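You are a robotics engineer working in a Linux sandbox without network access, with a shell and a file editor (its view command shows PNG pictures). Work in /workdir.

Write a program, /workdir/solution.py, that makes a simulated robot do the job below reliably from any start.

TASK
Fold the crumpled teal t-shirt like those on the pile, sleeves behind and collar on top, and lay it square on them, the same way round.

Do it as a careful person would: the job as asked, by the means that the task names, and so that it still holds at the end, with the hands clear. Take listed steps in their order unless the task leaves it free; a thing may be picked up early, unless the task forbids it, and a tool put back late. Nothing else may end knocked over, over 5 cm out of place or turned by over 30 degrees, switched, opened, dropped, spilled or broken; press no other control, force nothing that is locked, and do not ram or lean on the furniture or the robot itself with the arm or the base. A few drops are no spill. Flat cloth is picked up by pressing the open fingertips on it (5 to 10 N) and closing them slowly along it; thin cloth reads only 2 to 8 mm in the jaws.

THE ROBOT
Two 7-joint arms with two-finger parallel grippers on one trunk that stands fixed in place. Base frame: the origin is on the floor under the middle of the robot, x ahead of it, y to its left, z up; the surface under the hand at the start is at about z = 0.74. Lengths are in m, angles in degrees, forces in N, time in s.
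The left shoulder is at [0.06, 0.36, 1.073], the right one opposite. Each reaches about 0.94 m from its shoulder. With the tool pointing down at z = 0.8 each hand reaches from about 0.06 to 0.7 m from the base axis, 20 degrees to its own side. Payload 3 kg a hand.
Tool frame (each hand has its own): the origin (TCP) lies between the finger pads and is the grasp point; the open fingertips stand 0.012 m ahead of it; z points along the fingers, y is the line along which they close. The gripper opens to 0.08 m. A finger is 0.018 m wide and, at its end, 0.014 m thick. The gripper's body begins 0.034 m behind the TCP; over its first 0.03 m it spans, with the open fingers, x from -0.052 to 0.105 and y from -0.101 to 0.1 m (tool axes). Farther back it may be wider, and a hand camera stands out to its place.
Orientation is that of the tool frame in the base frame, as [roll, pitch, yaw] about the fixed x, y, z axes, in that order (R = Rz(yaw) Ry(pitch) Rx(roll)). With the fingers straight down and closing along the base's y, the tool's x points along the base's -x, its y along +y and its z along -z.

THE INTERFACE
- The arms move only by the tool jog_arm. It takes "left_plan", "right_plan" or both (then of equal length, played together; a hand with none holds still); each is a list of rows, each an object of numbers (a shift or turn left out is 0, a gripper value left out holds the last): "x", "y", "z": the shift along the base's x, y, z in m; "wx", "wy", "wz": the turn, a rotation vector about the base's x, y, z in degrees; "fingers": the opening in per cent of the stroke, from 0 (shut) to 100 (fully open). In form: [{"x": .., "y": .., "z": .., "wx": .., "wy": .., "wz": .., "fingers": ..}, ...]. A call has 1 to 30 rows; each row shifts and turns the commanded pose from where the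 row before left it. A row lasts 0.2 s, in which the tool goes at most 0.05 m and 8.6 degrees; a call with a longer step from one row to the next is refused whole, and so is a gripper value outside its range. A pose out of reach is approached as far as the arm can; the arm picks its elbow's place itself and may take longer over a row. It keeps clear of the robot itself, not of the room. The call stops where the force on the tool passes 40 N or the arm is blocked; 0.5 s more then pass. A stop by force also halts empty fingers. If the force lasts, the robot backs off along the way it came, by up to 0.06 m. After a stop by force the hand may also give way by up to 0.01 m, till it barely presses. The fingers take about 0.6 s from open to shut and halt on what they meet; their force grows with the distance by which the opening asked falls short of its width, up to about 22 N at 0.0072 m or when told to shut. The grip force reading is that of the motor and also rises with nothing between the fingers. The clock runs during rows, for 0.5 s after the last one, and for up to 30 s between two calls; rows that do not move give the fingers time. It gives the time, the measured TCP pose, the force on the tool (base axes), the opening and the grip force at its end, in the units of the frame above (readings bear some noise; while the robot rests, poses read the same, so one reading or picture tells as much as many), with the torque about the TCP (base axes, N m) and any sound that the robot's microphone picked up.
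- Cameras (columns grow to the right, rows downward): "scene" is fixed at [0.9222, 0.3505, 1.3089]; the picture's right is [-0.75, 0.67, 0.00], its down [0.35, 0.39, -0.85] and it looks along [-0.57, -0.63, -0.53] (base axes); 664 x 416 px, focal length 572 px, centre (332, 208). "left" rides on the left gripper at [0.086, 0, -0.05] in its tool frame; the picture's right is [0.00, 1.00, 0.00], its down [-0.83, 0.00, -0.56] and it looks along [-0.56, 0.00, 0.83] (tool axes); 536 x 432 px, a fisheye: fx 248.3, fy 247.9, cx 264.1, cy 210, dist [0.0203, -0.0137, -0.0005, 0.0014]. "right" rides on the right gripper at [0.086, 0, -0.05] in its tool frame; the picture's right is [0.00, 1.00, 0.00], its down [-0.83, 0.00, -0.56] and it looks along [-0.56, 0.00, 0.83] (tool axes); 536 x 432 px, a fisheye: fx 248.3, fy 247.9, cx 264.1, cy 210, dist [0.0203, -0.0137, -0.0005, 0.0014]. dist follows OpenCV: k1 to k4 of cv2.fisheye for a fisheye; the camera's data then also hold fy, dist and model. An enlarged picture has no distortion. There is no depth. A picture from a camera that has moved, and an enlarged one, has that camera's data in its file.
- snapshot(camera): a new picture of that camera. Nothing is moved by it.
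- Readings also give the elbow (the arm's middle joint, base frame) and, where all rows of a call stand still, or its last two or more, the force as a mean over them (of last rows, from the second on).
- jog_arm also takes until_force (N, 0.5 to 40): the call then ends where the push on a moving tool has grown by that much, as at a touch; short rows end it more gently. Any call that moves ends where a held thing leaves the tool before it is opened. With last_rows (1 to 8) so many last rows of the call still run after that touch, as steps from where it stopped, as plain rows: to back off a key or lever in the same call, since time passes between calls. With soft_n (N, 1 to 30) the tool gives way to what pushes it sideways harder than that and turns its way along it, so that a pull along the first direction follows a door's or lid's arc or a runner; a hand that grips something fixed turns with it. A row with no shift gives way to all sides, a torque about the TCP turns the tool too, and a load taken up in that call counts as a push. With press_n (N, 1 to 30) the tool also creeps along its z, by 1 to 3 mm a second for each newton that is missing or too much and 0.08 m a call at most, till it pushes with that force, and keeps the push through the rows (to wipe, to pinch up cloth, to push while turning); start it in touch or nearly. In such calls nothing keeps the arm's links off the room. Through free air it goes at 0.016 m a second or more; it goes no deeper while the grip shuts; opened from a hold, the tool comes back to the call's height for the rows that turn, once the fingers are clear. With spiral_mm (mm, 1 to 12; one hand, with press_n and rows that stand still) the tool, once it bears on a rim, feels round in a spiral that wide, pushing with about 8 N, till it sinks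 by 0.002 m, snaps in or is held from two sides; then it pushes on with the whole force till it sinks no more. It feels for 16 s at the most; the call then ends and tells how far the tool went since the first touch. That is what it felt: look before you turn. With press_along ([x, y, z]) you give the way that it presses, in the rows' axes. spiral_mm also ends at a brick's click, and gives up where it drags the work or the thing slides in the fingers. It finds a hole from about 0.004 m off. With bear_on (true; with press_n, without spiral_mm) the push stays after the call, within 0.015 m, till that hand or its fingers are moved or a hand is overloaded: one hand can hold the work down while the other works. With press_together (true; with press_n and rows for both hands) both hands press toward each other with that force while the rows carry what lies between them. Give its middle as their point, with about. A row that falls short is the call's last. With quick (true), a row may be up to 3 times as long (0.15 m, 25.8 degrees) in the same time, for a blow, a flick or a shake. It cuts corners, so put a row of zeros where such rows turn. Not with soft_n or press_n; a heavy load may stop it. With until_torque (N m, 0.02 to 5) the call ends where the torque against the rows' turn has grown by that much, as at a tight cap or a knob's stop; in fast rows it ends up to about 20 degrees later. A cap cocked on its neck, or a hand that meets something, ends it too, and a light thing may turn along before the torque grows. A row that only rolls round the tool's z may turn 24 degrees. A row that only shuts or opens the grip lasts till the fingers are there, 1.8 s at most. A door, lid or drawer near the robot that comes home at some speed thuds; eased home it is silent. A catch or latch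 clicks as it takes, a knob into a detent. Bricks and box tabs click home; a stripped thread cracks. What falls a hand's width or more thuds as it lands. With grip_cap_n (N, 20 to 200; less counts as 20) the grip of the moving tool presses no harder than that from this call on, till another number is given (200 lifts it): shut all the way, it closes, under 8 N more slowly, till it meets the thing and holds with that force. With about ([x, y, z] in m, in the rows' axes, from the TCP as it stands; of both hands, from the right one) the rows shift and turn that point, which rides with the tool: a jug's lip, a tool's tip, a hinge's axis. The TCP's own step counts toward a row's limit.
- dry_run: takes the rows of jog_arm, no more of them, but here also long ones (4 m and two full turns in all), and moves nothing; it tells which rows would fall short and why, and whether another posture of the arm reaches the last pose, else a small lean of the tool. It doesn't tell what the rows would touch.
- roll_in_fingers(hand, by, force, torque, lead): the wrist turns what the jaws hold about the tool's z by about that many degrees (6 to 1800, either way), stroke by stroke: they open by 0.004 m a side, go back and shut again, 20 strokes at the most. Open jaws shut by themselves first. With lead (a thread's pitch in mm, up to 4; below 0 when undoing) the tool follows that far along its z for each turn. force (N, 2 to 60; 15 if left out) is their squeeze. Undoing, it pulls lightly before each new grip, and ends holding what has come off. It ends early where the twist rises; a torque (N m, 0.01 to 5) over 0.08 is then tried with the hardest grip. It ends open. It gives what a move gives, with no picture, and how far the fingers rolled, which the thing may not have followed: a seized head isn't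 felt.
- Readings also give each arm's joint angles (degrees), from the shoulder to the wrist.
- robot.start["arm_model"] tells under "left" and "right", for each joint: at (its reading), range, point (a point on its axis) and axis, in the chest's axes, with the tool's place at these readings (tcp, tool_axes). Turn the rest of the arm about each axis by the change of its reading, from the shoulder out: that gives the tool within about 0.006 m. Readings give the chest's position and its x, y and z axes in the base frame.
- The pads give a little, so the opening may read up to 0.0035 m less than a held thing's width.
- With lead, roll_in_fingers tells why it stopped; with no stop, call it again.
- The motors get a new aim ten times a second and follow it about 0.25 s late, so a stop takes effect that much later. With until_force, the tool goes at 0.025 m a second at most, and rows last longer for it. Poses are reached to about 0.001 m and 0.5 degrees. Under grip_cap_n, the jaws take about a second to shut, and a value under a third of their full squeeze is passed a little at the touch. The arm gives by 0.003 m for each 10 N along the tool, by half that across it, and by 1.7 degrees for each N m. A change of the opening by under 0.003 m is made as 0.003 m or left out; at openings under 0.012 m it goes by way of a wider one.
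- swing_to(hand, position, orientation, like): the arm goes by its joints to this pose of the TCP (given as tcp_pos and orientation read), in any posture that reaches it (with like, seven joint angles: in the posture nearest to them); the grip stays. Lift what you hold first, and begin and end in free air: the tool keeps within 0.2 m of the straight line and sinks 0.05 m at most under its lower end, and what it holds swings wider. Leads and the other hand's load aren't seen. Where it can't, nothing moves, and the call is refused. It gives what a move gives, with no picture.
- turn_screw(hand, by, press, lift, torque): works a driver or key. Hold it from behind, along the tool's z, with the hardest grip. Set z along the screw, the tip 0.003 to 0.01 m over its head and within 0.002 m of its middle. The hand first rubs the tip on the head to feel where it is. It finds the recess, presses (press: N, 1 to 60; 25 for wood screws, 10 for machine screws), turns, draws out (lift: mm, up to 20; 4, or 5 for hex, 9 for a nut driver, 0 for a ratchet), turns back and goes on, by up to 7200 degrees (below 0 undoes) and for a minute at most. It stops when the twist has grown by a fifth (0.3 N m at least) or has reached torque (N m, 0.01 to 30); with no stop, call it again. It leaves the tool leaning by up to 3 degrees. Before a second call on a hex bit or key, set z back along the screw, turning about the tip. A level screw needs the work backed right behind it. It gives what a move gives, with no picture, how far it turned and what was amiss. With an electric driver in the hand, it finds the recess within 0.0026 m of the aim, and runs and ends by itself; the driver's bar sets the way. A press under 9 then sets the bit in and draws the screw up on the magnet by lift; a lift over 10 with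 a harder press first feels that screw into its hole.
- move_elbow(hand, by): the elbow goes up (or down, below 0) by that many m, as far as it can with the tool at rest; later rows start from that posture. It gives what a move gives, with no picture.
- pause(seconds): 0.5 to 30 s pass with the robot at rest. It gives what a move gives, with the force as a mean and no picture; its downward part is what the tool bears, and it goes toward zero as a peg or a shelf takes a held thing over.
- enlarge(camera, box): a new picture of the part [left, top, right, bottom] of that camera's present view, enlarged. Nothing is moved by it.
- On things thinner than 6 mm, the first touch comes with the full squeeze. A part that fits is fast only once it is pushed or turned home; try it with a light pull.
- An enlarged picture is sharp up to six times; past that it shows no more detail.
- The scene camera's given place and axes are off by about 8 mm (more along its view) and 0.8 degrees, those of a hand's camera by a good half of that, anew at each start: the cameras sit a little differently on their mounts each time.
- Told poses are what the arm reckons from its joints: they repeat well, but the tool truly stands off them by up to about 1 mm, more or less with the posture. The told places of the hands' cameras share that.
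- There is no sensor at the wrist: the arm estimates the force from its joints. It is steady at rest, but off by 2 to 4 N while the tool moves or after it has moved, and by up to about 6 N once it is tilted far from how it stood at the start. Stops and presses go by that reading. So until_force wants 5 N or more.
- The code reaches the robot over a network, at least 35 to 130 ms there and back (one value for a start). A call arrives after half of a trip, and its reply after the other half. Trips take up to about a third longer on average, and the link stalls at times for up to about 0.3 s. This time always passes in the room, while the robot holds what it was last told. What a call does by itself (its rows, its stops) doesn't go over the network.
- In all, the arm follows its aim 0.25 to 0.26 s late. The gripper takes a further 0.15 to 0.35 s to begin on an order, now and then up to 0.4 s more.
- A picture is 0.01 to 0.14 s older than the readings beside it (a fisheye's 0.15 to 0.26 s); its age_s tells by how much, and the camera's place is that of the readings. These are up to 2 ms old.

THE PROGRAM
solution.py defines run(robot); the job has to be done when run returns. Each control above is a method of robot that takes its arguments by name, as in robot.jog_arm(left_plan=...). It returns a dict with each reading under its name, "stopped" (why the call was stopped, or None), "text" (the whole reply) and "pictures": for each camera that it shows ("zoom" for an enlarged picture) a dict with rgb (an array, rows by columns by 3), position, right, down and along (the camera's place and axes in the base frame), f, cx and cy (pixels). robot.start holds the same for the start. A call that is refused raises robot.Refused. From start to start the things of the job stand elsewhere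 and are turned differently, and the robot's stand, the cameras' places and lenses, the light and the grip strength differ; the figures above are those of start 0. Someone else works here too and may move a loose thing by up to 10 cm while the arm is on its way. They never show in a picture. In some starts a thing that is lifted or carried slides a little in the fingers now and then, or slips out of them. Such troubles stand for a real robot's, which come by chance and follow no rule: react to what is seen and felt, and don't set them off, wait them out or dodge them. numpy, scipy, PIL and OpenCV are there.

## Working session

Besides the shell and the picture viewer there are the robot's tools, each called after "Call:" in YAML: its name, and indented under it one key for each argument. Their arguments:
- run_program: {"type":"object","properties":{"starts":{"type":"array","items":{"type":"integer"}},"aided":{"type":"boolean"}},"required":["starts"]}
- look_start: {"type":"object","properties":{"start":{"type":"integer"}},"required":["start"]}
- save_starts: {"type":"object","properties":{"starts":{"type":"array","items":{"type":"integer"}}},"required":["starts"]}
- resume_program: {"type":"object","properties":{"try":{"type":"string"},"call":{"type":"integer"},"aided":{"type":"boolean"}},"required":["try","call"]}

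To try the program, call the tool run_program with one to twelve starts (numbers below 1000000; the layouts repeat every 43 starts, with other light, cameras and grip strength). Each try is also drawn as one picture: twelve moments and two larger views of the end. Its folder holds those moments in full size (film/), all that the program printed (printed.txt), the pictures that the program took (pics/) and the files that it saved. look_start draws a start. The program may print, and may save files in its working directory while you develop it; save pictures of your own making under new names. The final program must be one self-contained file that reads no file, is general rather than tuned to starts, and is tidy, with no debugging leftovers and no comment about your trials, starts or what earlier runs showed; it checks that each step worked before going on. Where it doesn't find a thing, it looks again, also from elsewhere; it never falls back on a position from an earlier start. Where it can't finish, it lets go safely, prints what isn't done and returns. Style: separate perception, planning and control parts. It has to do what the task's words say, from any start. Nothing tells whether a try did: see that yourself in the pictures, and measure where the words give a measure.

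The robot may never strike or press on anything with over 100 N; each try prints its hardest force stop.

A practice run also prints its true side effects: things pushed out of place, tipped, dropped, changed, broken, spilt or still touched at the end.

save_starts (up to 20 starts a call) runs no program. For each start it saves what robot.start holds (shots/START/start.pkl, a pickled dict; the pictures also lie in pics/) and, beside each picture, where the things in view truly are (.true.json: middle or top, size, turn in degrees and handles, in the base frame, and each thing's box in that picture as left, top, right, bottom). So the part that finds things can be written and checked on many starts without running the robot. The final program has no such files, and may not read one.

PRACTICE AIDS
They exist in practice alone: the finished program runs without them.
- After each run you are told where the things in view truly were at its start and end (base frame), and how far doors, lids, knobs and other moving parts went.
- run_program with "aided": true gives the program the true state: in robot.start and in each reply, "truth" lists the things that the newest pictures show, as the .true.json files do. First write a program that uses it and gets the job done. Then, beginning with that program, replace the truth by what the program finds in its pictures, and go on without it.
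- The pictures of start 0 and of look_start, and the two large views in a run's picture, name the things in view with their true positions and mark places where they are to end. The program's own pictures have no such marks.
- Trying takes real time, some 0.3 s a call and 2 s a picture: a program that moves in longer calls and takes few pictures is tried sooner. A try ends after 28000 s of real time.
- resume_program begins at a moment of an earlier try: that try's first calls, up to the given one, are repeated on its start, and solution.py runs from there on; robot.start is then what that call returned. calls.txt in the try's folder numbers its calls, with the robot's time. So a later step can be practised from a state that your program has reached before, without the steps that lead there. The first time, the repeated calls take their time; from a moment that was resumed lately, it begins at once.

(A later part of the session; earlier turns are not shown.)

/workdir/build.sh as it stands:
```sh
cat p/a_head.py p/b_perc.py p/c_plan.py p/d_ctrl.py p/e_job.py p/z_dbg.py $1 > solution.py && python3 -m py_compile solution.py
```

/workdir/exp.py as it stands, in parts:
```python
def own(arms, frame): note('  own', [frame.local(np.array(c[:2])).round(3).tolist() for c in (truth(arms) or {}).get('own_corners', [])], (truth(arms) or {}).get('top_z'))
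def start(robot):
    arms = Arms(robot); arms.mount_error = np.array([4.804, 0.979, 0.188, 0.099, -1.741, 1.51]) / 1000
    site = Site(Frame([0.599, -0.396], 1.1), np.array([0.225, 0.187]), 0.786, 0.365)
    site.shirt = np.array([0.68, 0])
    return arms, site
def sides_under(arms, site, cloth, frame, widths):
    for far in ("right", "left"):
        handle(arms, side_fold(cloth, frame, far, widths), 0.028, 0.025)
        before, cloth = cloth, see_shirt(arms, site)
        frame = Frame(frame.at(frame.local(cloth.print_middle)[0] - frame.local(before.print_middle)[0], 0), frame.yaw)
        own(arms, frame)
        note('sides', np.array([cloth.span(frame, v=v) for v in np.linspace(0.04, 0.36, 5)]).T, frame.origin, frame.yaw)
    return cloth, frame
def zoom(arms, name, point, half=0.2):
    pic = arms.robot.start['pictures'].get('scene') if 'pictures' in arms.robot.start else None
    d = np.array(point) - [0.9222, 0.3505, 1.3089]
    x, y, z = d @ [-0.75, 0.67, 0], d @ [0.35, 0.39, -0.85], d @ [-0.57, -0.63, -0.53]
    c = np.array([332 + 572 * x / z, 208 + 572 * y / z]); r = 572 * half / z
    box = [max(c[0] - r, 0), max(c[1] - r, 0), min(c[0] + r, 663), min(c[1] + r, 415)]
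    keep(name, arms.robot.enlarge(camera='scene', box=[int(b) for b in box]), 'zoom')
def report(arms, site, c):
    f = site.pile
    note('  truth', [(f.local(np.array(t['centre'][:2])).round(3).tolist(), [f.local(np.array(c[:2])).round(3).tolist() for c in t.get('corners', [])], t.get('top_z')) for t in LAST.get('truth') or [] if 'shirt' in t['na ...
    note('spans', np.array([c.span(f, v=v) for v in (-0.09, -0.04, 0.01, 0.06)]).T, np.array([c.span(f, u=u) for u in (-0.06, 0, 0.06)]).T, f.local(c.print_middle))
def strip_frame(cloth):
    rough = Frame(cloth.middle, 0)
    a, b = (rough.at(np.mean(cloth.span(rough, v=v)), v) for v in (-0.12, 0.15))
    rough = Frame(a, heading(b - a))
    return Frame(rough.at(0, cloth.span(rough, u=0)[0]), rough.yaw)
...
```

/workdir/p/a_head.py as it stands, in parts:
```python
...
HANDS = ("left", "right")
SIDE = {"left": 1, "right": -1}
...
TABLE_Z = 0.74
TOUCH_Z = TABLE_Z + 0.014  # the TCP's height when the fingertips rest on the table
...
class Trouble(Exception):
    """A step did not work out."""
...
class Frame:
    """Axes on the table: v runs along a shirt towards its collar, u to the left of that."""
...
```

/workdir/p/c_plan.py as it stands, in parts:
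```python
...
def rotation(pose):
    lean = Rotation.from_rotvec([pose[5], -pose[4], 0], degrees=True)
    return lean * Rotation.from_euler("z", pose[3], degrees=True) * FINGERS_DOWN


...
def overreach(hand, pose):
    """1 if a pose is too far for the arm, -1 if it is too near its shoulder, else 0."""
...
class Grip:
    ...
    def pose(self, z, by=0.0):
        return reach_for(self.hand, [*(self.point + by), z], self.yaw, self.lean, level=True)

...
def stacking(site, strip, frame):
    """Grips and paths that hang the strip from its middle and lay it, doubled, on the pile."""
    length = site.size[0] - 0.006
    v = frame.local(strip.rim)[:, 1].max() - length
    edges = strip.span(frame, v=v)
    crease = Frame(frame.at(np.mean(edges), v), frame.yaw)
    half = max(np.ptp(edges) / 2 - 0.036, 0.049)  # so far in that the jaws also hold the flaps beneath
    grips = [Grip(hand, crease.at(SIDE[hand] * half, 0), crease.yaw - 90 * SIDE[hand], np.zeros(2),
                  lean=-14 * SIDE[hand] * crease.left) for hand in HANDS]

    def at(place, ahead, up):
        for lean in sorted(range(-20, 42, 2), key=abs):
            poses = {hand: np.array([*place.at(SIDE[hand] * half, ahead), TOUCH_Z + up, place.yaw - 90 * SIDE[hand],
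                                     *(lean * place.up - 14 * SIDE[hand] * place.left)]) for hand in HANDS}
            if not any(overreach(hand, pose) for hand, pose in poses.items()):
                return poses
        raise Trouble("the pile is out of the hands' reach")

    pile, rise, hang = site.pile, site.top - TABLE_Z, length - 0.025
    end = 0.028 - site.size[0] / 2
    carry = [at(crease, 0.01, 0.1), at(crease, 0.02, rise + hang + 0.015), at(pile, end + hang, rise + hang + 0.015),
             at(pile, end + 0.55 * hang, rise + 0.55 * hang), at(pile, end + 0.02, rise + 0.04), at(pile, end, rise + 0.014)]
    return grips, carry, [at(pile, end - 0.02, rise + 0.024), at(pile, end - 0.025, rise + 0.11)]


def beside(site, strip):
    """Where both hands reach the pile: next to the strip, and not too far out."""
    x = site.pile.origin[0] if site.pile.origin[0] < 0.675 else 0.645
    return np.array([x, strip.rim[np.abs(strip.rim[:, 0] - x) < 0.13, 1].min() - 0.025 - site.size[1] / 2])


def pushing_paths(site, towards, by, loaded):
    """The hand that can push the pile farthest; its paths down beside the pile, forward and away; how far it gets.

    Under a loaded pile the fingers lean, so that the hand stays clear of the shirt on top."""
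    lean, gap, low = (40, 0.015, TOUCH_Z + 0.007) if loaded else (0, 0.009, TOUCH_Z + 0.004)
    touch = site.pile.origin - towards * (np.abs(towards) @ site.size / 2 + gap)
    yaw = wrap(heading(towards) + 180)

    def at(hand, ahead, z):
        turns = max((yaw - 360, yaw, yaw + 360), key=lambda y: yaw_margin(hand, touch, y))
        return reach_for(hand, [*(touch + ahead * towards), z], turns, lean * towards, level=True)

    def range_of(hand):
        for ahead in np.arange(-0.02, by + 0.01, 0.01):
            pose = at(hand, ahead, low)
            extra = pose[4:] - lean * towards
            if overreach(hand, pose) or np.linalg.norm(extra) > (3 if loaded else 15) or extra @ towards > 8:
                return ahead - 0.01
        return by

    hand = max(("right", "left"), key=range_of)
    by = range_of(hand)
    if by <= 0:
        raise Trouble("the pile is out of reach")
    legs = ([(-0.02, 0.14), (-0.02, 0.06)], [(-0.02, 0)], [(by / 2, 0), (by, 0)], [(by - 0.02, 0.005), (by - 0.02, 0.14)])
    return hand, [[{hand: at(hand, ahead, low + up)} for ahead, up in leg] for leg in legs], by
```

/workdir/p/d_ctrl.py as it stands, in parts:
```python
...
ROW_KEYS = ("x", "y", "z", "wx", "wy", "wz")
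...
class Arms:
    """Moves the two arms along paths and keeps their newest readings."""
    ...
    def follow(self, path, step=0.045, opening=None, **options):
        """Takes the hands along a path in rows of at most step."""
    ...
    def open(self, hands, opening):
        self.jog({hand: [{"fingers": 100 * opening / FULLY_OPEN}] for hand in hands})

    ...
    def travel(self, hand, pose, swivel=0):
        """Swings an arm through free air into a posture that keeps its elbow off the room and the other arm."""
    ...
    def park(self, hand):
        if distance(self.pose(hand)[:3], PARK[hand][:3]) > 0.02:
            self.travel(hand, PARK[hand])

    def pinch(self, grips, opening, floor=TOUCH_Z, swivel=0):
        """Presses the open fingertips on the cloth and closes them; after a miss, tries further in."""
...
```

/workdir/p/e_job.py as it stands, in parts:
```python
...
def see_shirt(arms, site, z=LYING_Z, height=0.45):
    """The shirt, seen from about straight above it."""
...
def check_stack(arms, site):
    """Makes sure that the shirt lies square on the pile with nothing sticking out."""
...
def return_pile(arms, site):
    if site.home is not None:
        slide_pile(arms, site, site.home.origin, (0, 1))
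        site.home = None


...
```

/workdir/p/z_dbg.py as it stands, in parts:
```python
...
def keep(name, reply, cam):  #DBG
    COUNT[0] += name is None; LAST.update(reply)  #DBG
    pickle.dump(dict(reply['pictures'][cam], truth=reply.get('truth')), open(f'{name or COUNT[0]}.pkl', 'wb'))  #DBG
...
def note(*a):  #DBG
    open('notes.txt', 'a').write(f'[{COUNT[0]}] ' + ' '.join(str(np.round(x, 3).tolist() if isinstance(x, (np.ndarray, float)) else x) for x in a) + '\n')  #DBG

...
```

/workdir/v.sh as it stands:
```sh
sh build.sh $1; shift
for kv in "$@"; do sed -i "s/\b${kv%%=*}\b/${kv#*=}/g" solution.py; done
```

```bash
cd /workdir; for s in 1 22 27 10; do echo == $s; grep -n "stacked\|TROUBLE\|pushed" runs/050_start$s/notes.txt | cut -c1-200; awk '/w=0.07/{f=1} f' runs/050_start$s/log.txt | grep -A7 "w=0.0[67].*w=0.0[67]" | head -9 | sed 's/wall=[0-9]* //; s/stop=None//; s/g=[0-9.]* //g' | cut -c1-480; done
```

```text
== 1
17:[14] pushed right [0.0, 1.0] 0.285 [0.498, -0.207] 3.18 True
19:[15] TROUBLE the left arm fell short
t=284.8 {}  l:[0.648, 0.038, 0.794, -88.6, 0.347, -14.196] w=0.0696 E=[0.33, 0.3, 1.24] q3=23.4 r:[0.651, -0.059, 0.794, 91.488, -0.266, 13.998] w=0.07 E=[0.31, -0.25, 1.26] q3=3.3 
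t=286.7 {'until_force': 12}  l:[0.649, 0.039, 0.76, -88.6, 0.347, -14.196] w=0.0696 E=[0.35, 0.31, 1.22] q3=23.9 r:[0.651, -0.059, 0.761, 91.512, -0.465, 13.893] w=0.07 E=[0.32, -0.24, 1.24] q3=2.8 
t=293.1 {'press_n': 7}  l:[0.65, 0.038, 0.758, -88.276, 0.614, -13.888] w=0.0074 E=[0.35, 0.3, 1.22] q3=23.4 r:[0.652, -0.056, 0.757, 91.475, -0.167, 14.1] w=0.0067 E=[0.32, -0.24, 1.23] q3=3.1 
t=299.7 {}  l:[0.431, -0.161, 0.824, -87.313, 0.573, -14.289] w=0.0073 E=[0.26, 0.21, 1.28] q3=25.5 r:[0.437, -0.261, 0.821, 92.86, -1.168, 13.559] w=0.0065 E=[0.18, -0.33, 1.38] q3=4.4 
t=301.2 {}  l:[0.428, -0.162, 0.819, -86.813, 0.697, -14.283] w=0.0073 E=[0.26, 0.21, 1.28] q3=24.9 r:[0.427, -0.261, 0.81, 92.86, -1.168, 13.559] w=0.0066 E=[0.19, -0.35, 1.37] q3=25.6 left hand out of reach, approached as far as the arm can: row 1 (row 1: the arm would meet the other arm; short by 0.009 m and 0.0 degrees)
t=306.9 {}  l:[0.428, -0.162, 0.819, -86.812, 0.692, -14.183] w=0.0304 E=[0.26, 0.21, 1.28] q3=24.9 r:[0.427, -0.261, 0.808, 92.86, -1.168, 13.559] w=0.0295 E=[0.19, -0.35, 1.37] q3=25.6 
t=308.2 {}  l:[0.427, -0.162, 0.903, -86.812, 0.692, -14.183] w=0.0304 E=[0.23, 0.24, 1.32] q3=31.4 r:[0.427, -0.261, 0.904, 92.76, -1.145, 13.561] w=0.0296 E=[0.08, -0.33, 1.4] q3=23.9 
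t=310.7 swing right [3.0, -47.0, 7.0, 155.0, 5.0, 72.0, -39.0] [4.0, -47.0, 6.0, 155.0, 5.0, 72.0, -38.0]  l:[0.427, -0.162, 0.903, -86.812, 0.692, -14.183] w=0.0304 E=[0.23, 0.24, 1.32] q3=31.4 r:[0.36, -0.3, 1.1, 45.2, -0.071, 0.212] w=0.0296 E=[-0.11, -0.36, 1.35] q3=6.0 
t=313.6 swing left [-11.0, -46.0, -0.0, 155.0, -0.0, 72.0, -56.0] [-11.0, -47.0, -0.0, 155.0, -0.0, 71.0, -56.0]  l:[0.36, 0.42, 1.1, -45.2, 0.141, -0.0] w=0.0304 E=[-0.11, 0.33, 1.35] q3=-0.5 r:[0.36, -0.3, 1.1, 44.8, 0.07, -0.071] w=0.0296 E=[-0.11, -0.36, 1.35] q3=6.3 
== 22
17:[14] pushed right [0.0, 1.0] 0.196 [0.496, -0.192] 2.49 True
19:[15] TROUBLE the left arm fell short
t=3.1 swing left [-11.0, -47.0, -0.0, 155.0, -0.0, 72.0, -56.0] [-11.0, -46.0, -0.0, 155.0, -0.0, 72.0, -56.0]  l:[0.36, 0.42, 1.1, -44.9, -0.141, -0.142] w=0.0799 E=[-0.11, 0.33, 1.35] q3=-0.5 r:[0.593, -0.363, 1.019, 0.0, 0.0, -0.0] w=0.0799 E=[0.15, -0.36, 1.39] q3=-0.4 
t=8.1 swing right [-4.0, -33.0, 0.0, 143.0, -0.0, 50.0, -179.0] [-2.0, -33.0, -2.0, 143.0, -2.0, 50.0, -178.0]  l:[0.36, 0.42, 1.1, -44.9, -0.141, -0.0] w=0.0799 E=[-0.11, 0.33, 1.35] q3=-0.4 r:[0.497, -0.393, 1.163, 175.0, 19.824, -1.734] w=0.0799 E=[-0.04, -0.36, 1.38] q3=-2.2 
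t=8.9 {}  l:[0.36, 0.42, 1.1, -44.9, -0.141, -0.0] w=0.0799 E=[-0.11, 0.33, 1.35] q3=-0.4 r:[0.497, -0.393, 1.164, 175.0, 19.824, -1.734] w=0.0799 E=[-0.04, -0.36, 1.38] q3=-2.2 
t=10.5 swing right [-5.0, -49.0, -0.0, 161.0, -0.0, 49.0, -180.0] [-2.0, -50.0, -3.0, 161.0, -4.0, 49.0, -177.0]  l:[0.36, 0.42, 1.1, -44.9, -0.212, -0.071] w=0.0799 E=[-0.11, 0.33, 1.35] q3=-0.4 r:[0.414, -0.39, 1.114, 175.0, 20.024, -1.752] w=0.0799 E=[-0.13, -0.36, 1.34] q3=-3.0 
t=11.3 {}  l:[0.36, 0.42, 1.1, -44.9, -0.141, -0.0] w=0.0799 E=[-0.11, 0.33, 1.35] q3=-0.4 r:[0.414, -0.39, 1.114, 175.0, 19.824, -1.734] w=0.0799 E=[-0.13, -0.36, 1.34] q3=-3.0 
t=13.1 swing right [11.0, -39.0, 18.0, 157.0, 2.0, 43.0, -149.0] [9.0, -39.0, 20.0, 157.0, 3.0, 44.0, -150.0]  l:[0.36, 0.42, 1.1, -44.8, -0.141, -0.0] w=0.0799 E=[-0.11, 0.33, 1.35] q3=-0.5 r:[0.414, -0.189, 1.083, 175.03, 19.692, -2.098] w=0.0799 E=[-0.08, -0.35, 1.37] q3=20.3 
t=14.0 {}  l:[0.36, 0.42, 1.1, -44.9, -0.141, -0.0] w=0.0799 E=[-0.11, 0.33, 1.35] q3=-0.4 r:[0.414, -0.189, 1.083, 174.918, 20.129, -1.694] w=0.0799 E=[-0.08, -0.35, 1.37] q3=20.2 
t=18.9 swing right [15.0, 11.0, 0.0, 100.0, 5.0, 88.0, 14.0] [11.0, 11.0, 4.0, 100.0, 5.0, 88.0, 15.0]  l:[0.36, 0.42, 1.1, -44.9, -0.141, -0.0] w=0.0799 E=[-0.11, 0.33, 1.35] q3=-0.5 r:[0.581, -0.197, 1.084, 0.165, -20.101, 0.134] w=0.0799 E=[0.2, -0.33, 1.37] q3=4.4 
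t=19.7 {}  l:[0.36, 0.42, 1.1, -44.9, -0.141, -0.0] w=0.0799 E=[-0.11, 0.33, 1.35] q3=-0.5 r:[0.581, -0.197, 1.083, 0.165, -20.101, 0.134] w=0.0799 E=[0.2, -0.33, 1.37] q3=4.5 
== 27
17:[14] pushed right [0.0, 1.0] 0.337 [0.445, -0.202] 1.193 True
20:[16] stacked [-0.099, 0.092, -0.153, 0.101] [0.001, -0.087] 0.859
21:[16] TROUBLE the shirt sticks out over the pile
t=3.2 swing left [-11.0, -47.0, -0.0, 155.0, -0.0, 72.0, -56.0] [-11.0, -46.0, -1.0, 155.0, -0.0, 71.0, -56.0]  l:[0.36, 0.42, 1.1, -45.1, 0.071, -0.071] w=0.0799 E=[-0.11, 0.33, 1.35] q3=-0.6 r:[0.413, -0.502, 1.052, -0.1, -0.1, 0.1] w=0.0799 E=[-0.01, -0.33, 1.39] q3=0.7 
t=7.7 swing right [-4.0, -33.0, -0.0, 143.0, -0.0, 50.0, -179.0] [-2.0, -33.0, -2.0, 143.0, -2.0, 50.0, -177.0]  l:[0.36, 0.42, 1.1, -45.1, 0.071, -0.071] w=0.0799 E=[-0.11, 0.33, 1.35] q3=-0.6 r:[0.497, -0.393, 1.164, 174.9, 19.921, -1.778] w=0.0799 E=[-0.04, -0.36, 1.38] q3=-2.1 
t=8.5 {}  l:[0.36, 0.42, 1.1, -45.1, 0.071, -0.071] w=0.0799 E=[-0.11, 0.33, 1.35] q3=-0.6 r:[0.497, -0.393, 1.164, 174.8, 19.918, -1.813] w=0.0799 E=[-0.04, -0.36, 1.38] q3=-2.1 
t=10.1 swing right [-26.0, -48.0, -8.0, 159.0, 4.0, 51.0, -209.0] [-16.0, -50.0, -17.0, 159.0, -6.0, 51.0, -202.0]  l:[0.36, 0.42, 1.1, -45.1, 0.071, -0.071] w=0.0799 E=[-0.11, 0.33, 1.35] q3=-0.6 r:[0.367, -0.542, 1.113, 175.2, 20.03, -1.682] w=0.0799 E=[-0.13, -0.33, 1.34] q3=-16.8 
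t=10.9 {}  l:[0.36, 0.42, 1.1, -45.1, 0.071, -0.071] w=0.0799 E=[-0.11, 0.33, 1.35] q3=-0.6 r:[0.367, -0.542, 1.113, 175.182, 20.021, -1.784] w=0.0799 E=[-0.13, -0.33, 1.34] q3=-16.8 
t=12.6 swing right [1.0, -58.0, 4.0, 169.0, 0.0, 49.0, -171.0] [1.0, -58.0, 4.0, 169.0, -0.0, 49.0, -171.0]  l:[0.36, 0.42, 1.1, -45.1, 0.071, -0.071] w=0.0799 E=[-0.11, 0.33, 1.35] q3=-0.6 r:[0.377, -0.341, 1.083, 174.782, 19.908, -1.914] w=0.0799 E=[-0.16, -0.36, 1.31] q3=3.6 
t=13.4 {}  l:[0.36, 0.42, 1.1, -45.1, 0.071, -0.071] w=0.0799 E=[-0.11, 0.33, 1.35] q3=-0.6 r:[0.377, -0.342, 1.084, 174.818, 19.827, -1.702] w=0.0799 E=[-0.16, -0.36, 1.31] q3=3.4 
t=18.4 swing right [1.0, -1.0, 0.0, 115.0, 0.0, 86.0, 1.0] [-0.0, -1.0, 2.0, 115.0, 0.0, 86.0, 1.0]  l:[0.36, 0.42, 1.1, -45.1, 0.071, -0.071] w=0.0799 E=[-0.11, 0.33, 1.35] q3=-0.6 r:[0.534, -0.35, 1.084, -0.035, -20.1, 0.204] w=0.0799 E=[0.14, -0.36, 1.39] q3=1.5 
t=19.2 {}  l:[0.36, 0.42, 1.1, -45.1, 0.071, -0.071] w=0.0799 E=[-0.11, 0.33, 1.35] q3=-0.6 r:[0.534, -0.35, 1.084, 0.065, -20.1, 0.169] w=0.0799 E=[0.14, -0.36, 1.39] q3=1.5 
== 10
17:[14] pushed right [0.0, 1.0] 0.396 [0.547, -0.198] 1.193 True
20:[16] stacked [-0.094, 0.085, -0.131, 0.101] [0.0, -0.058] 0.894
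21:[16] TROUBLE stopped in row 6 (right hand): the force on the tool passed its limit at 40 N (the readings are from after the stop); the commanded pose is now the measured one
t=295.5 {}  l:[0.66, 0.054, 0.794, -88.35, 0.8, -14.183] w=0.0701 E=[0.34, 0.32, 1.24] q3=25.1 r:[0.663, -0.044, 0.794, 91.7, -0.412, 13.894] w=0.0697 E=[0.31, -0.24, 1.25] q3=2.4 
t=297.5 {'until_force': 12}  l:[0.659, 0.056, 0.76, -88.312, 0.314, -13.997] w=0.0701 E=[0.35, 0.32, 1.22] q3=24.8 r:[0.663, -0.042, 0.761, 91.7, -0.415, 13.994] w=0.0697 E=[0.32, -0.24, 1.23] q3=3.2 
t=304.0 {'press_n': 7}  l:[0.66, 0.054, 0.757, -88.238, 0.926, -14.178] w=0.0065 E=[0.35, 0.32, 1.22] q3=24.5 r:[0.664, -0.041, 0.757, 91.288, -0.219, 14.099] w=0.0069 E=[0.32, -0.24, 1.22] q3=3.5 
t=310.7 {}  l:[0.497, -0.15, 0.849, -88.762, -0.185, -14.107] w=0.0063 E=[0.28, 0.23, 1.27] q3=28.9 r:[0.499, -0.249, 0.847, 91.4, -0.342, 13.996] w=0.0069 E=[0.19, -0.33, 1.37] q3=2.1 
t=312.1 {}  l:[0.46, -0.151, 0.809, -88.862, -0.21, -14.107] w=0.0063 E=[0.28, 0.22, 1.27] q3=26.4 r:[0.462, -0.25, 0.808, 91.5, -0.364, 13.895] w=0.0069 E=[0.21, -0.32, 1.36] q3=6.6 
t=313.2 {}  l:[0.459, -0.151, 0.81, -88.862, -0.21, -14.107] w=0.0174 E=[0.28, 0.22, 1.27] q3=26.4 r:[0.462, -0.25, 0.807, 91.5, -0.364, 13.895] w=0.017 E=[0.21, -0.32, 1.36] q3=6.7 
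t=314.6 {}  l:[0.435, -0.151, 0.907, -88.9, 0.267, -13.897] w=0.0174 E=[0.24, 0.25, 1.32] q3=33.6 r:[0.438, -0.248, 0.907, 91.5, -0.364, 13.895] w=0.017 E=[0.09, -0.35, 1.4] q3=4.5 
t=317.6 swing left [-11.0, -46.0, -0.0, 155.0, 0.0, 72.0, -56.0] [-10.0, -46.0, -1.0, 155.0, -1.0, 72.0, -56.0]  l:[0.36, 0.42, 1.1, -45.1, -0.0, -0.141] w=0.0174 E=[-0.11, 0.33, 1.35] q3=-0.9 r:[0.438, -0.249, 0.907, 91.0, -0.243, 13.898] w=0.017 E=[0.09, -0.35, 1.4] q3=4.6 
t=319.6 swing right [12.0, -31.0, 13.0, 148.0, -4.0, 45.0, -149.0] [14.0, -31.0, 11.0, 148.0, -6.0, 45.0, -147.0]  l:[0.36, 0.42, 1.1, -45.1, -0.141, 0.0] w=0.0174 E=[-0.11, 0.33, 1.35] q3=-0.8 r:[0.463, -0.191, 1.114, 174.965, 20.006, -1.955] w=0.017 E=[-0.03, -0.37, 1.39] q3=11.3 
```

```bash
cd /workdir; cat > exp_e1.py <<'E'
def rows_of(arms, path):
    plans = {}
    for hand in path[0]:
        here = arms.pose(hand); plans[hand + '_plan'] = []
        for goals in path:
            after = goals[hand]
            turn = (rotation(after) * rotation(here).inv()).as_rotvec(degrees=True)
            plans[hand + '_plan'].append(dict(zip(ROW_KEYS, map(float, [*(after - here)[:3], *turn])))); here = after
    return plans
def main(robot):
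    arms = Arms(robot)
    def at(place, ahead, up, half, inward, lean=0):
        return {hand: np.array([*place.at(SIDE[hand] * half, ahead), TOUCH_Z + up, place.yaw - 90 * SIDE[hand], *(lean * place.up - inward * SIDE[hand] * place.left)]) for hand in HANDS}
    arms.park('left'); arms.park('right')
    crease = Frame([0.63, 0], 0)
    p = at(crease, 0, 0.2, 0.05, 14)
    for h in ('right', 'left'): arms.travel(h, p[h])
    for px in (0.45, 0.5):
      for py in (-0.21,):
        for inward in (14, 20, 26):
          for lean in (0, 15):
            pile = Frame([px, py], 2); end = -0.068
            path = [at(crease, 0.02, 0.26, 0.05, inward)] + [at(pile, a, u, 0.05, inward, l * lean) for a, u, l in ((end + 0.2, 0.26, 0), (end + 0.11, 0.155, 0.5), (end + 0.02, 0.085, 1), (end, 0.06, 1), (end - 0.02, 0.07, 1), (end - 0.02, 0.16, 1))]
            r = robot.dry_run(**rows_of(arms, path))
            note(px, py, inward, lean, [overreach('right', q['right']) for q in path[-3:]], r['text'][:330].replace('\n', ' | '))
E
sh v.sh exp_e1.py ATTEMPTS=1
```

```text
(no output)
```

Call:
run_program:
  starts: [27]
  aided: true

```text
start 27: the program ran to its end; ended at 12 s after 17 calls; force stops 0; side effects: none; picture: runs/051_start27/film.png
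truly, at the start (base frame, m): teal t-shirt middle [0.443, -0.282, 0.766], its own corners (two of the hem, then the upper outer ends) [[0.389, -0.383, 0.742], [0.377, -0.209, 0.747], [0.433, -0.241, 0.741], [0.438, -0.328, 0.741]], the middle of its top edge [0.458, -0.213, 0.751], 22% lying open; folded teal t-shirt middle [0.45, -0.547, 0.771], turned -89.0 degrees; folded teal t-shirt middle [0.46, -0.543, 0.75], turned -91.0 degrees
truly, at the end (base frame, m): teal t-shirt middle [0.443, -0.282, 0.766], its own corners (two of the hem, then the upper outer ends) [[0.389, -0.383, 0.742], [0.377, -0.209, 0.747], [0.433, -0.241, 0.741], [0.438, -0.328, 0.741]], the middle of its top edge [0.458, -0.213, 0.751], 22% lying open
```

```bash
cd /workdir; cat runs/051*/notes.txt
```

```text
[0] 0.45 -0.21 14 0 [0, -1, -1] left hand would fall short: row 5 (row 5: the arm would meet the other arm; short by 0.012 m and 0.0 degrees; another posture of the arm reaches the last pose)
[0] 0.45 -0.21 14 15 [-1, -1, -1] left hand would fall short: row 4 (row 4: the arm would meet the other arm; short by 0.07 m and 4.0 degrees; another posture of the arm reaches the last pose)
[0] 0.45 -0.21 20 0 [0, -1, -1] every row is in reach
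[0] 0.45 -0.21 20 15 [-1, -1, -1] every row is in reach
[0] 0.45 -0.21 26 0 [0, -1, -1] every row is in reach
[0] 0.45 -0.21 26 15 [-1, -1, -1] every row is in reach
[0] 0.5 -0.21 14 0 [0, 0, 0] every row is in reach
[0] 0.5 -0.21 14 15 [0, 0, -1] right hand would fall short: row 7 (row 7: the arm would meet the robot's body; short by 0.056 m and 0.0 degrees; another posture of the arm reaches the last pose)
[0] 0.5 -0.21 20 0 [0, 0, 0] every row is in reach
[0] 0.5 -0.21 20 15 [0, 0, -1] every row is in reach
[0] 0.5 -0.21 26 0 [0, 0, 0] every row is in reach
[0] 0.5 -0.21 26 15 [0, 0, -1] every row is in reach
```

```bash
cd /workdir; python3 - <<'E'
import re
s=open('p/c_plan.py').read()
old=s[s.index('    def at(place, ahead, up):\n        for lean in sorted'):s.index('def beside(')]
new='''    def at(place, ahead, up, inward=22, lean=0):
        for lean in range(lean, 42, 2):
            poses = {hand: np.array([*place.at(SIDE[hand] * half, ahead), TOUCH_Z + up, place.yaw - 90 * SIDE[hand],
                                     *(lean * place.up - inward * SIDE[hand] * place.left)]) for hand in HANDS}
            if all(overreach(hand, pose) <= 0 for hand, pose in poses.items()):
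                return poses
        raise Trouble("the pile is out of the hands' reach")

    pile, rise, hang = site.pile, site.top - TABLE_Z, length - 0.025
    end = END - site.size[0] / 2
    carry = [at(crease, 0.01, 0.1, 14), at(crease, 0.02, rise + hang + 0.015), at(pile, end + hang, rise + hang + 0.015),
             at(pile, end + 0.55 * hang, rise + 0.55 * hang), at(pile, end + 0.02, rise + 0.04, lean=LEAN // 2), at(pile, end, rise + LOW, lean=LEAN)]
    return grips, carry, [at(pile, end - BRUSH, rise + LOW + 0.03, lean=LEAN), at(pile, end - BRUSH - 0.005, rise + 0.11)]


'''
s=s.replace(old,new).replace('length = site.size[0] - 0.006','length = site.size[0]')
s=s.replace('(40, 0.015, TOUCH_Z + 0.007) if loaded','(30, 0.013, TOUCH_Z + 0.004) if loaded')
open('p/c_plan.py','w').write(s)
E
cat > exp_e2.py <<'E'
def side_view(arms, site, name):
    pose = np.array([*site.pile.at(0.2, -0.02), 0.88, 90, 0, -25.0])
    arms.park('left'); arms.travel('right', pose); arms.open(['right'], 0.08)
    keep(name, arms.robot.snapshot(camera='right'), 'right')
def main(robot):
    arms, site = start(robot)
    site.pile = Frame([0.6, -0.235], 2.4); site.home = Frame([0.599, -0.396], 1.1); site.shirt = np.array([0.67, 0])
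    strip = see_shirt(arms, site)
    grips, carry, leave = stacking(site, strip, strip_frame(strip))
    site.loaded = True
    arms.pinch(grips, 0.07)
    arms.follow(carry, step=0.025)
    zoom(arms, 'z0', [0.58, -0.235, 0.8], 0.16)
    arms.open(HANDS, OPENING)
    zoom(arms, 'z1', [0.58, -0.235, 0.8], 0.16)
    arms.follow(leave)
    try: check_stack(arms, site)
    except Trouble as t: note(t)
    zoom(arms, 'z2', [0.58, -0.235, 0.8], 0.16)
    return_pile(arms, site)
    check_stack(arms, site)
E
python3 - <<'E'
s=open('/workdir/exp_c0.py').read()
a=s.index('def own(');b=s.index('def sides_under');c=s.index('def zoom');d=s.index('def report')
open('/workdir/exp_h.py','w').write(s[a:b]+s[c:d])
E
cat exp_h.py exp_e2.py > exp.py; sh v.sh exp.py ATTEMPTS=1 END=0.04 LEAN=0 LOW=0.014 BRUSH=0 OPENING=0.04
```

```text
(no output)
```

Call:
resume_program:
  try: "runs/045_start5"
  call: 123
  aided: true

```text
start 5: the program ran to its end; ended at 320 s after 31 calls; force stops 0; side effects: none; picture: runs/052_start5/film.png
truly, at the start (base frame, m): teal t-shirt middle [0.649, -0.086, 0.766], its own corners (two of the hem, then the upper outer ends) [[0.58, -0.178, 0.742], [0.593, -0.004, 0.747], [0.645, -0.044, 0.741], [0.637, -0.13, 0.741]], the middle of its top edge [0.674, -0.019, 0.751], 22% lying open; folded teal t-shirt middle [0.6, -0.397, 0.771], turned -89.0 degrees; folded teal t-shirt middle [0.61, -0.393, 0.75], turned -91.0 degrees
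truly, at the end (base frame, m): teal t-shirt middle [0.596, -0.386, 0.801], its own corners (two of the hem, then the upper outer ends) [[0.658, -0.366, 0.786], [0.656, -0.425, 0.785], [0.651, -0.382, 0.808], [0.657, -0.329, 0.79]], the middle of its top edge [0.71, -0.389, 0.783], 26% lying open; folded teal t-shirt middle [0.597, -0.392, 0.771], turned -92.0 degrees; folded teal t-shirt middle [0.605, -0.398, 0.75], turned -93.0 degrees
```

```bash
cd /workdir; sh v.sh exp.py ATTEMPTS=1 END=0.04 LEAN=30 LOW=0.014 BRUSH=0.018 OPENING=0.025
```

```text
(no output)
```

Call:
resume_program:
  try: "runs/045_start5"
  call: 123
  aided: true

```text
start 5: the program ran to its end; ended at 323 s after 31 calls; force stops 0; side effects: none; picture: runs/053_start5/film.png
truly, at the start (base frame, m): teal t-shirt middle [0.649, -0.086, 0.766], its own corners (two of the hem, then the upper outer ends) [[0.58, -0.178, 0.742], [0.593, -0.004, 0.747], [0.645, -0.044, 0.741], [0.637, -0.13, 0.741]], the middle of its top edge [0.674, -0.019, 0.751], 22% lying open; folded teal t-shirt middle [0.6, -0.397, 0.771], turned -89.0 degrees; folded teal t-shirt middle [0.61, -0.393, 0.75], turned -91.0 degrees
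truly, at the end (base frame, m): teal t-shirt middle [0.596, -0.392, 0.803], its own corners (two of the hem, then the upper outer ends) [[0.66, -0.367, 0.789], [0.646, -0.433, 0.791], [0.644, -0.406, 0.797], [0.657, -0.342, 0.788]], the middle of its top edge [0.725, -0.394, 0.78], 26% lying open; folded teal t-shirt middle [0.596, -0.391, 0.771], turned -92.0 degrees; folded teal t-shirt middle [0.604, -0.398, 0.75], turned -93.0 degrees
```

```bash
cd /workdir; cat runs/05[23]*/notes.txt | cut -c1-300; for r in 52 53; do NOT=1 HALF=0.18 python3 tools/m.py $r 360 z0 z1 z2 ^2 ^4; cp view/a.png view/r$r.png; done; python3 -c "
import cv2,numpy as np
cv2.imwrite('view/a.png',np.vstack([cv2.imread(f'view/r{r}.png') for r in (52,53)]))"
```

```text
[1]   pinch {'left': ([0.658, 0.036, 0.756, -89.263, 0.474, -13.995], 0.006), 'right': ([0.66, -0.057, 0.756, 91.263, -0.015, 14.003], 0.0068)}
[2]   truth [[0.084, -0.091], [-0.085, -0.091], [-0.083, 0.103], [0.102, 0.094]] own [[0.029, 0.059], [-0.031, 0.06], [0.012, 0.054], [0.066, 0.058]] neck [0.007, 0.11] 0.835 est [0.0, 0.0]
[2] stacked [-0.087, 0.099, -0.105, 0.119] [0.013, -0.021] 0.886
[3] pushed right [-0.0, -1.0] 0.161 [0.605, -0.387] -1.219 True
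[4]   truth [[0.085, -0.09], [-0.087, -0.09], [-0.086, 0.102], [0.1, 0.097]] own [[0.027, 0.06], [-0.032, 0.06], [0.011, 0.054], [0.064, 0.059]] neck [0.005, 0.113] 0.834 est [0.005, 0.008]
[4] stacked [-0.093, 0.093, -0.111, 0.112] [0.008, -0.031] 0.896
[1]   pinch {'left': ([0.658, 0.035, 0.757, -89.338, 0.653, -14.094], 0.007), 'right': ([0.66, -0.058, 0.756, 90.863, 0.083, 14.003], 0.0073)}
[2]   truth [[0.092, -0.074], [-0.073, -0.091], [-0.083, 0.104], [0.075, 0.115]] own [[0.026, 0.063], [-0.04, 0.051], [-0.013, 0.048], [0.052, 0.059]] neck [0.002, 0.128] 0.835 est [0.0, 0.0]
[2] stacked [-0.095, 0.094, -0.105, 0.126] [0.013, -0.017] 0.89
[3] pushed right [-0.0, -1.0] 0.161 [0.606, -0.394] -5.711 True
[4]   truth [[-0.085, -0.087], [-0.075, 0.11], [0.082, 0.11], [0.086, -0.082]] own [[0.03, 0.061], [-0.037, 0.054], [-0.01, 0.049], [0.055, 0.056]] neck [0.01, 0.129] 0.835 est [-0.002, 0.01]
[4] stacked [-0.09, 0.091, -0.115, 0.115] [0.014, -0.032] 0.891
```

View /workdir/view/a.png

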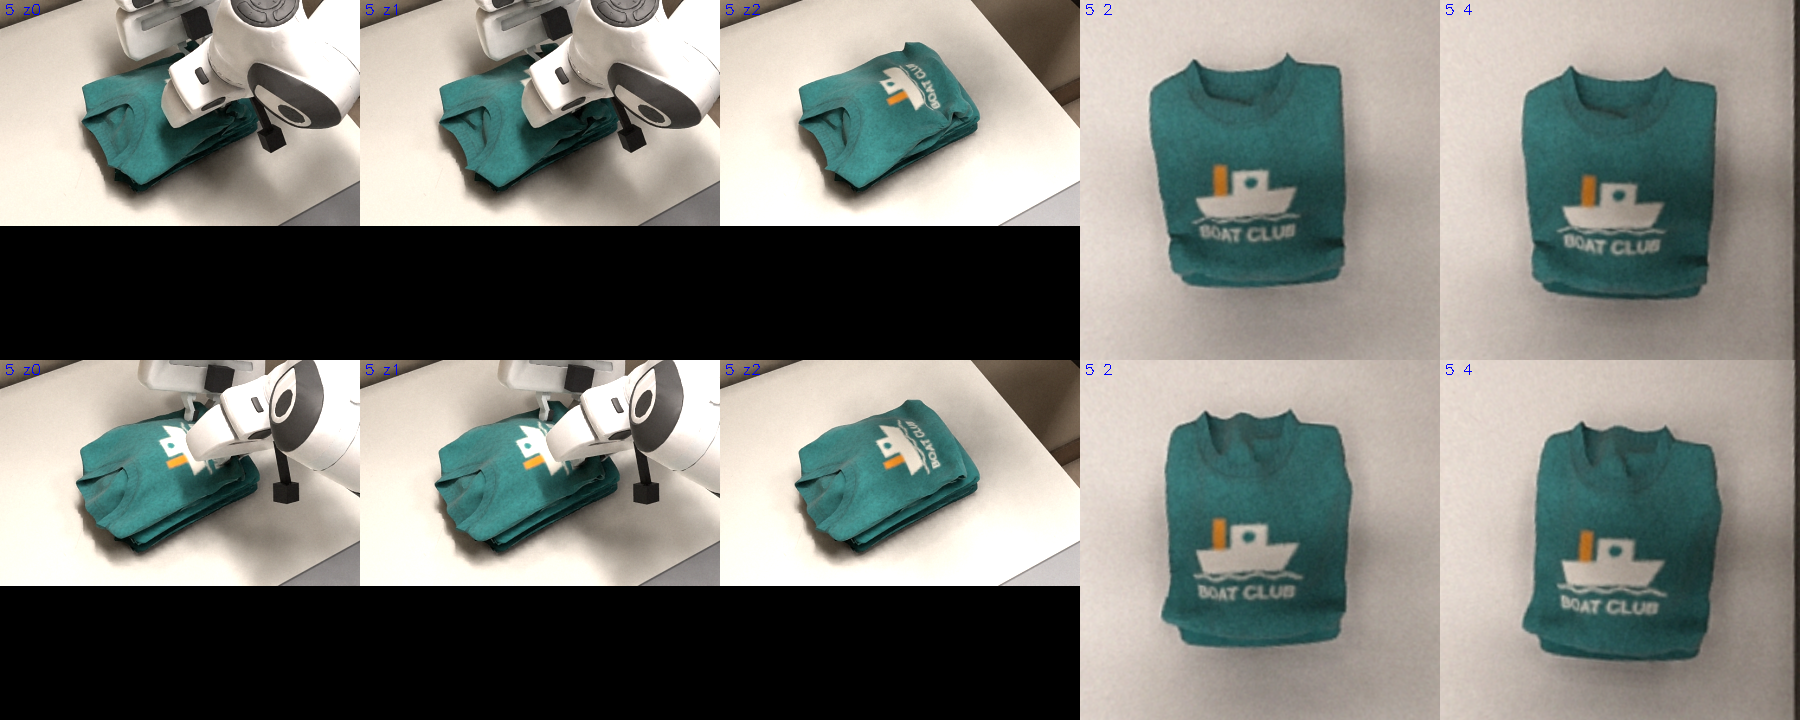

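```bash
cd /workdir; cat >> exp_h.py <<'E'
def side_view(arms, site, name):
    pose = np.array([*site.pile.at(0.16, -0.04), 0.9, -90, 0, -20.0])
    arms.park('left'); arms.travel('right', pose); pose[2] = 0.80; arms.follow([{'right': pose}], opening=0.08)
    keep(name, arms.robot.snapshot(camera='right'), 'right')
    arms.rise(['right'], 0.92)
E
cat > exp_e2.py <<'E'
def pat(arms, site):
    def at(v, z): return {'right': np.array([*site.pile.at(0, v), z, site.pile.yaw + 180, 0, 0])}
    v = -site.size[0] / 2 - 0.012
    arms.park('left'); arms.travel('right', at(v, 0.9)['right'])
    arms.follow([at(v, 0.84)], opening=0.08)
    arms.follow([at(v, 0.762)], until_force=10)
    note('pat', arms.pose('right'), arms.state['stopped'])
    zoom(arms, 'z1', [0.58, -0.235, 0.8], 0.16)
    arms.follow([at(v, 0.9)])
def main(robot):
    arms, site = start(robot)
    site.pile = Frame([0.6, -0.235], 2.4); site.home = Frame([0.599, -0.396], 1.1); site.shirt = np.array([0.67, 0])
    strip = see_shirt(arms, site); own(arms, site.pile)
    grips, carry, leave = stacking(site, strip, strip_frame(strip))
    site.loaded = True
    arms.pinch(grips, 0.07)
    arms.follow(carry, step=0.025)
    arms.open(HANDS, OPENING)
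    arms.follow(leave)
    try: check_stack(arms, site)
    except Trouble as t: note(t)
    side_view(arms, site, 's0')
    pat(arms, site)
    try: check_stack(arms, site)
    except Trouble as t: note(t)
    side_view(arms, site, 's1')
E
sed -i 's/at(pile, end - BRUSH, rise + LOW + 0.03, lean=LEAN)/at(pile, end - BRUSH, rise + LOW + 0.01, lean=LEAN)/' p/c_plan.py
cat exp_h.py exp_e2.py > exp.py; sh v.sh exp.py ATTEMPTS=1 END=0.04 LEAN=0 LOW=0.014 BRUSH=0.02 OPENING=0.017
```

```text
(no output)
```

Call:
resume_program:
  try: "runs/045_start5"
  call: 123
  aided: true

```text
start 5: the program ran to its end; ended at 339 s after 33 calls; force stops 0; side effects: ts pile was pushed out of place; picture: runs/054_start5/film.png
truly, at the start (base frame, m): teal t-shirt middle [0.649, -0.086, 0.766], its own corners (two of the hem, then the upper outer ends) [[0.58, -0.178, 0.742], [0.593, -0.004, 0.747], [0.645, -0.044, 0.741], [0.637, -0.13, 0.741]], the middle of its top edge [0.674, -0.019, 0.751], 22% lying open; folded teal t-shirt middle [0.6, -0.397, 0.771], turned -89.0 degrees; folded teal t-shirt middle [0.61, -0.393, 0.75], turned -91.0 degrees
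truly, at the end (base frame, m): teal t-shirt middle [0.592, -0.231, 0.802], its own corners (two of the hem, then the upper outer ends) [[0.661, -0.2, 0.785], [0.648, -0.254, 0.794], [0.637, -0.231, 0.809], [0.641, -0.173, 0.789]], the middle of its top edge [0.711, -0.227, 0.783], 25% lying open; folded teal t-shirt middle [0.6, -0.235, 0.771], turned -88.0 degrees; folded teal t-shirt middle [0.611, -0.237, 0.75], turned -89.0 degrees
```

```bash
cd /workdir; cat runs/054*/notes.txt | cut -c1-300; NOT=1 HALF=0.18 python3 tools/m.py 54 400 ^2 s0 z1 ^3 s1
```

```text
[1]   own [[0.27, -0.132], [0.199, -0.127], [0.21, 0.206], [0.295, 0.194]] 0.778
[1]   pinch {'left': ([0.659, 0.036, 0.757, -89.163, 0.501, -14.194], 0.0068), 'right': ([0.66, -0.058, 0.757, 91.063, 0.032, 14.103], 0.0073)}
[2]   truth [[0.09, -0.093], [-0.082, -0.09], [-0.084, 0.096], [0.08, 0.099]] own [[0.032, 0.062], [-0.021, 0.047], [0.002, 0.037], [0.06, 0.044]] neck [0.003, 0.112] 0.836 est [0.0, 0.0]
[2] stacked [-0.087, 0.09, -0.104, 0.114] [0.013, -0.029] 0.902
[2] pat [0.475, -0.239, 0.761, 182.099, 0.311, -0.289] None
[3]   truth [[0.09, -0.093], [-0.083, -0.089], [-0.084, 0.095], [0.079, 0.099]] own [[0.032, 0.062], [-0.021, 0.047], [0.002, 0.037], [0.06, 0.044]] neck [0.003, 0.111] 0.836 est [0.0, 0.0]
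[3] stacked [-0.087, 0.09, -0.106, 0.114] [0.012, -0.03] 0.904
```

View /workdir/view/a.png

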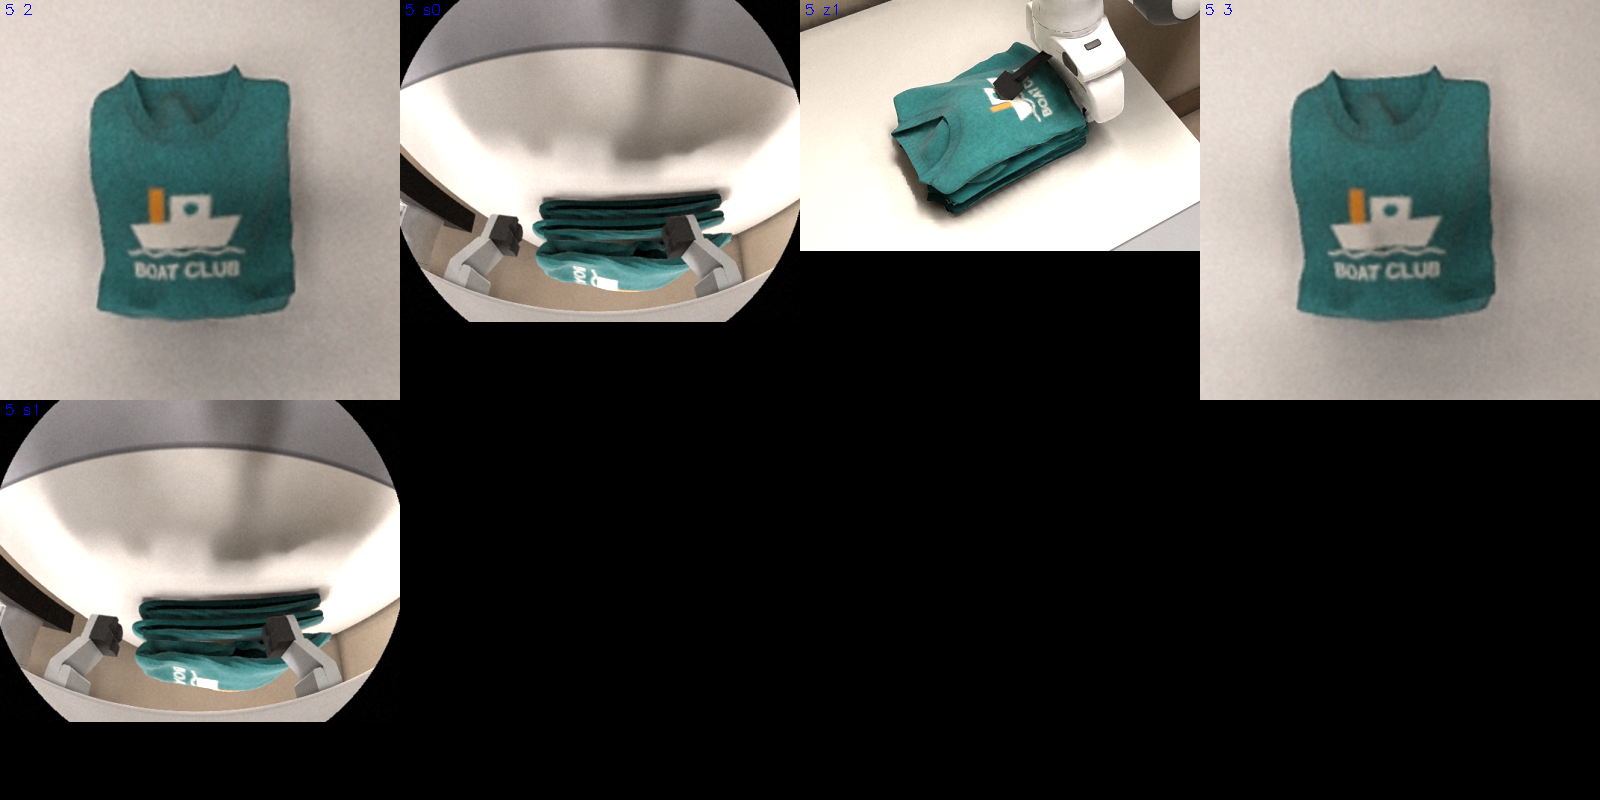

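```bash
cd /workdir; python3 - <<'E'
import pickle,cv2,numpy as np
ims=[]
for n in ('s0','s1'):
    a=pickle.load(open(f'runs/054_start5/{n}.pkl','rb'))['rgb'][::-1,::-1,::-1]
    a=a[20:200,60:380]; a=cv2.resize(a,None,fx=2.8,fy=2.8,interpolation=cv2.INTER_CUBIC); ims.append((255*(a/255.)**0.6).astype(np.uint8))
cv2.imwrite('view/a.png',np.hstack(ims))
E
grep -h "top_z\|own" runs/04[0-9]*/notes.txt | cut -c1-150 | grep "own \[\[" | tail -30 | awk '{print $NF}' | tr '\n' ' '
```

```text
0.307]] 0.31]] 0.773 0.78 0.791 0.83 0.794 0.834 
```

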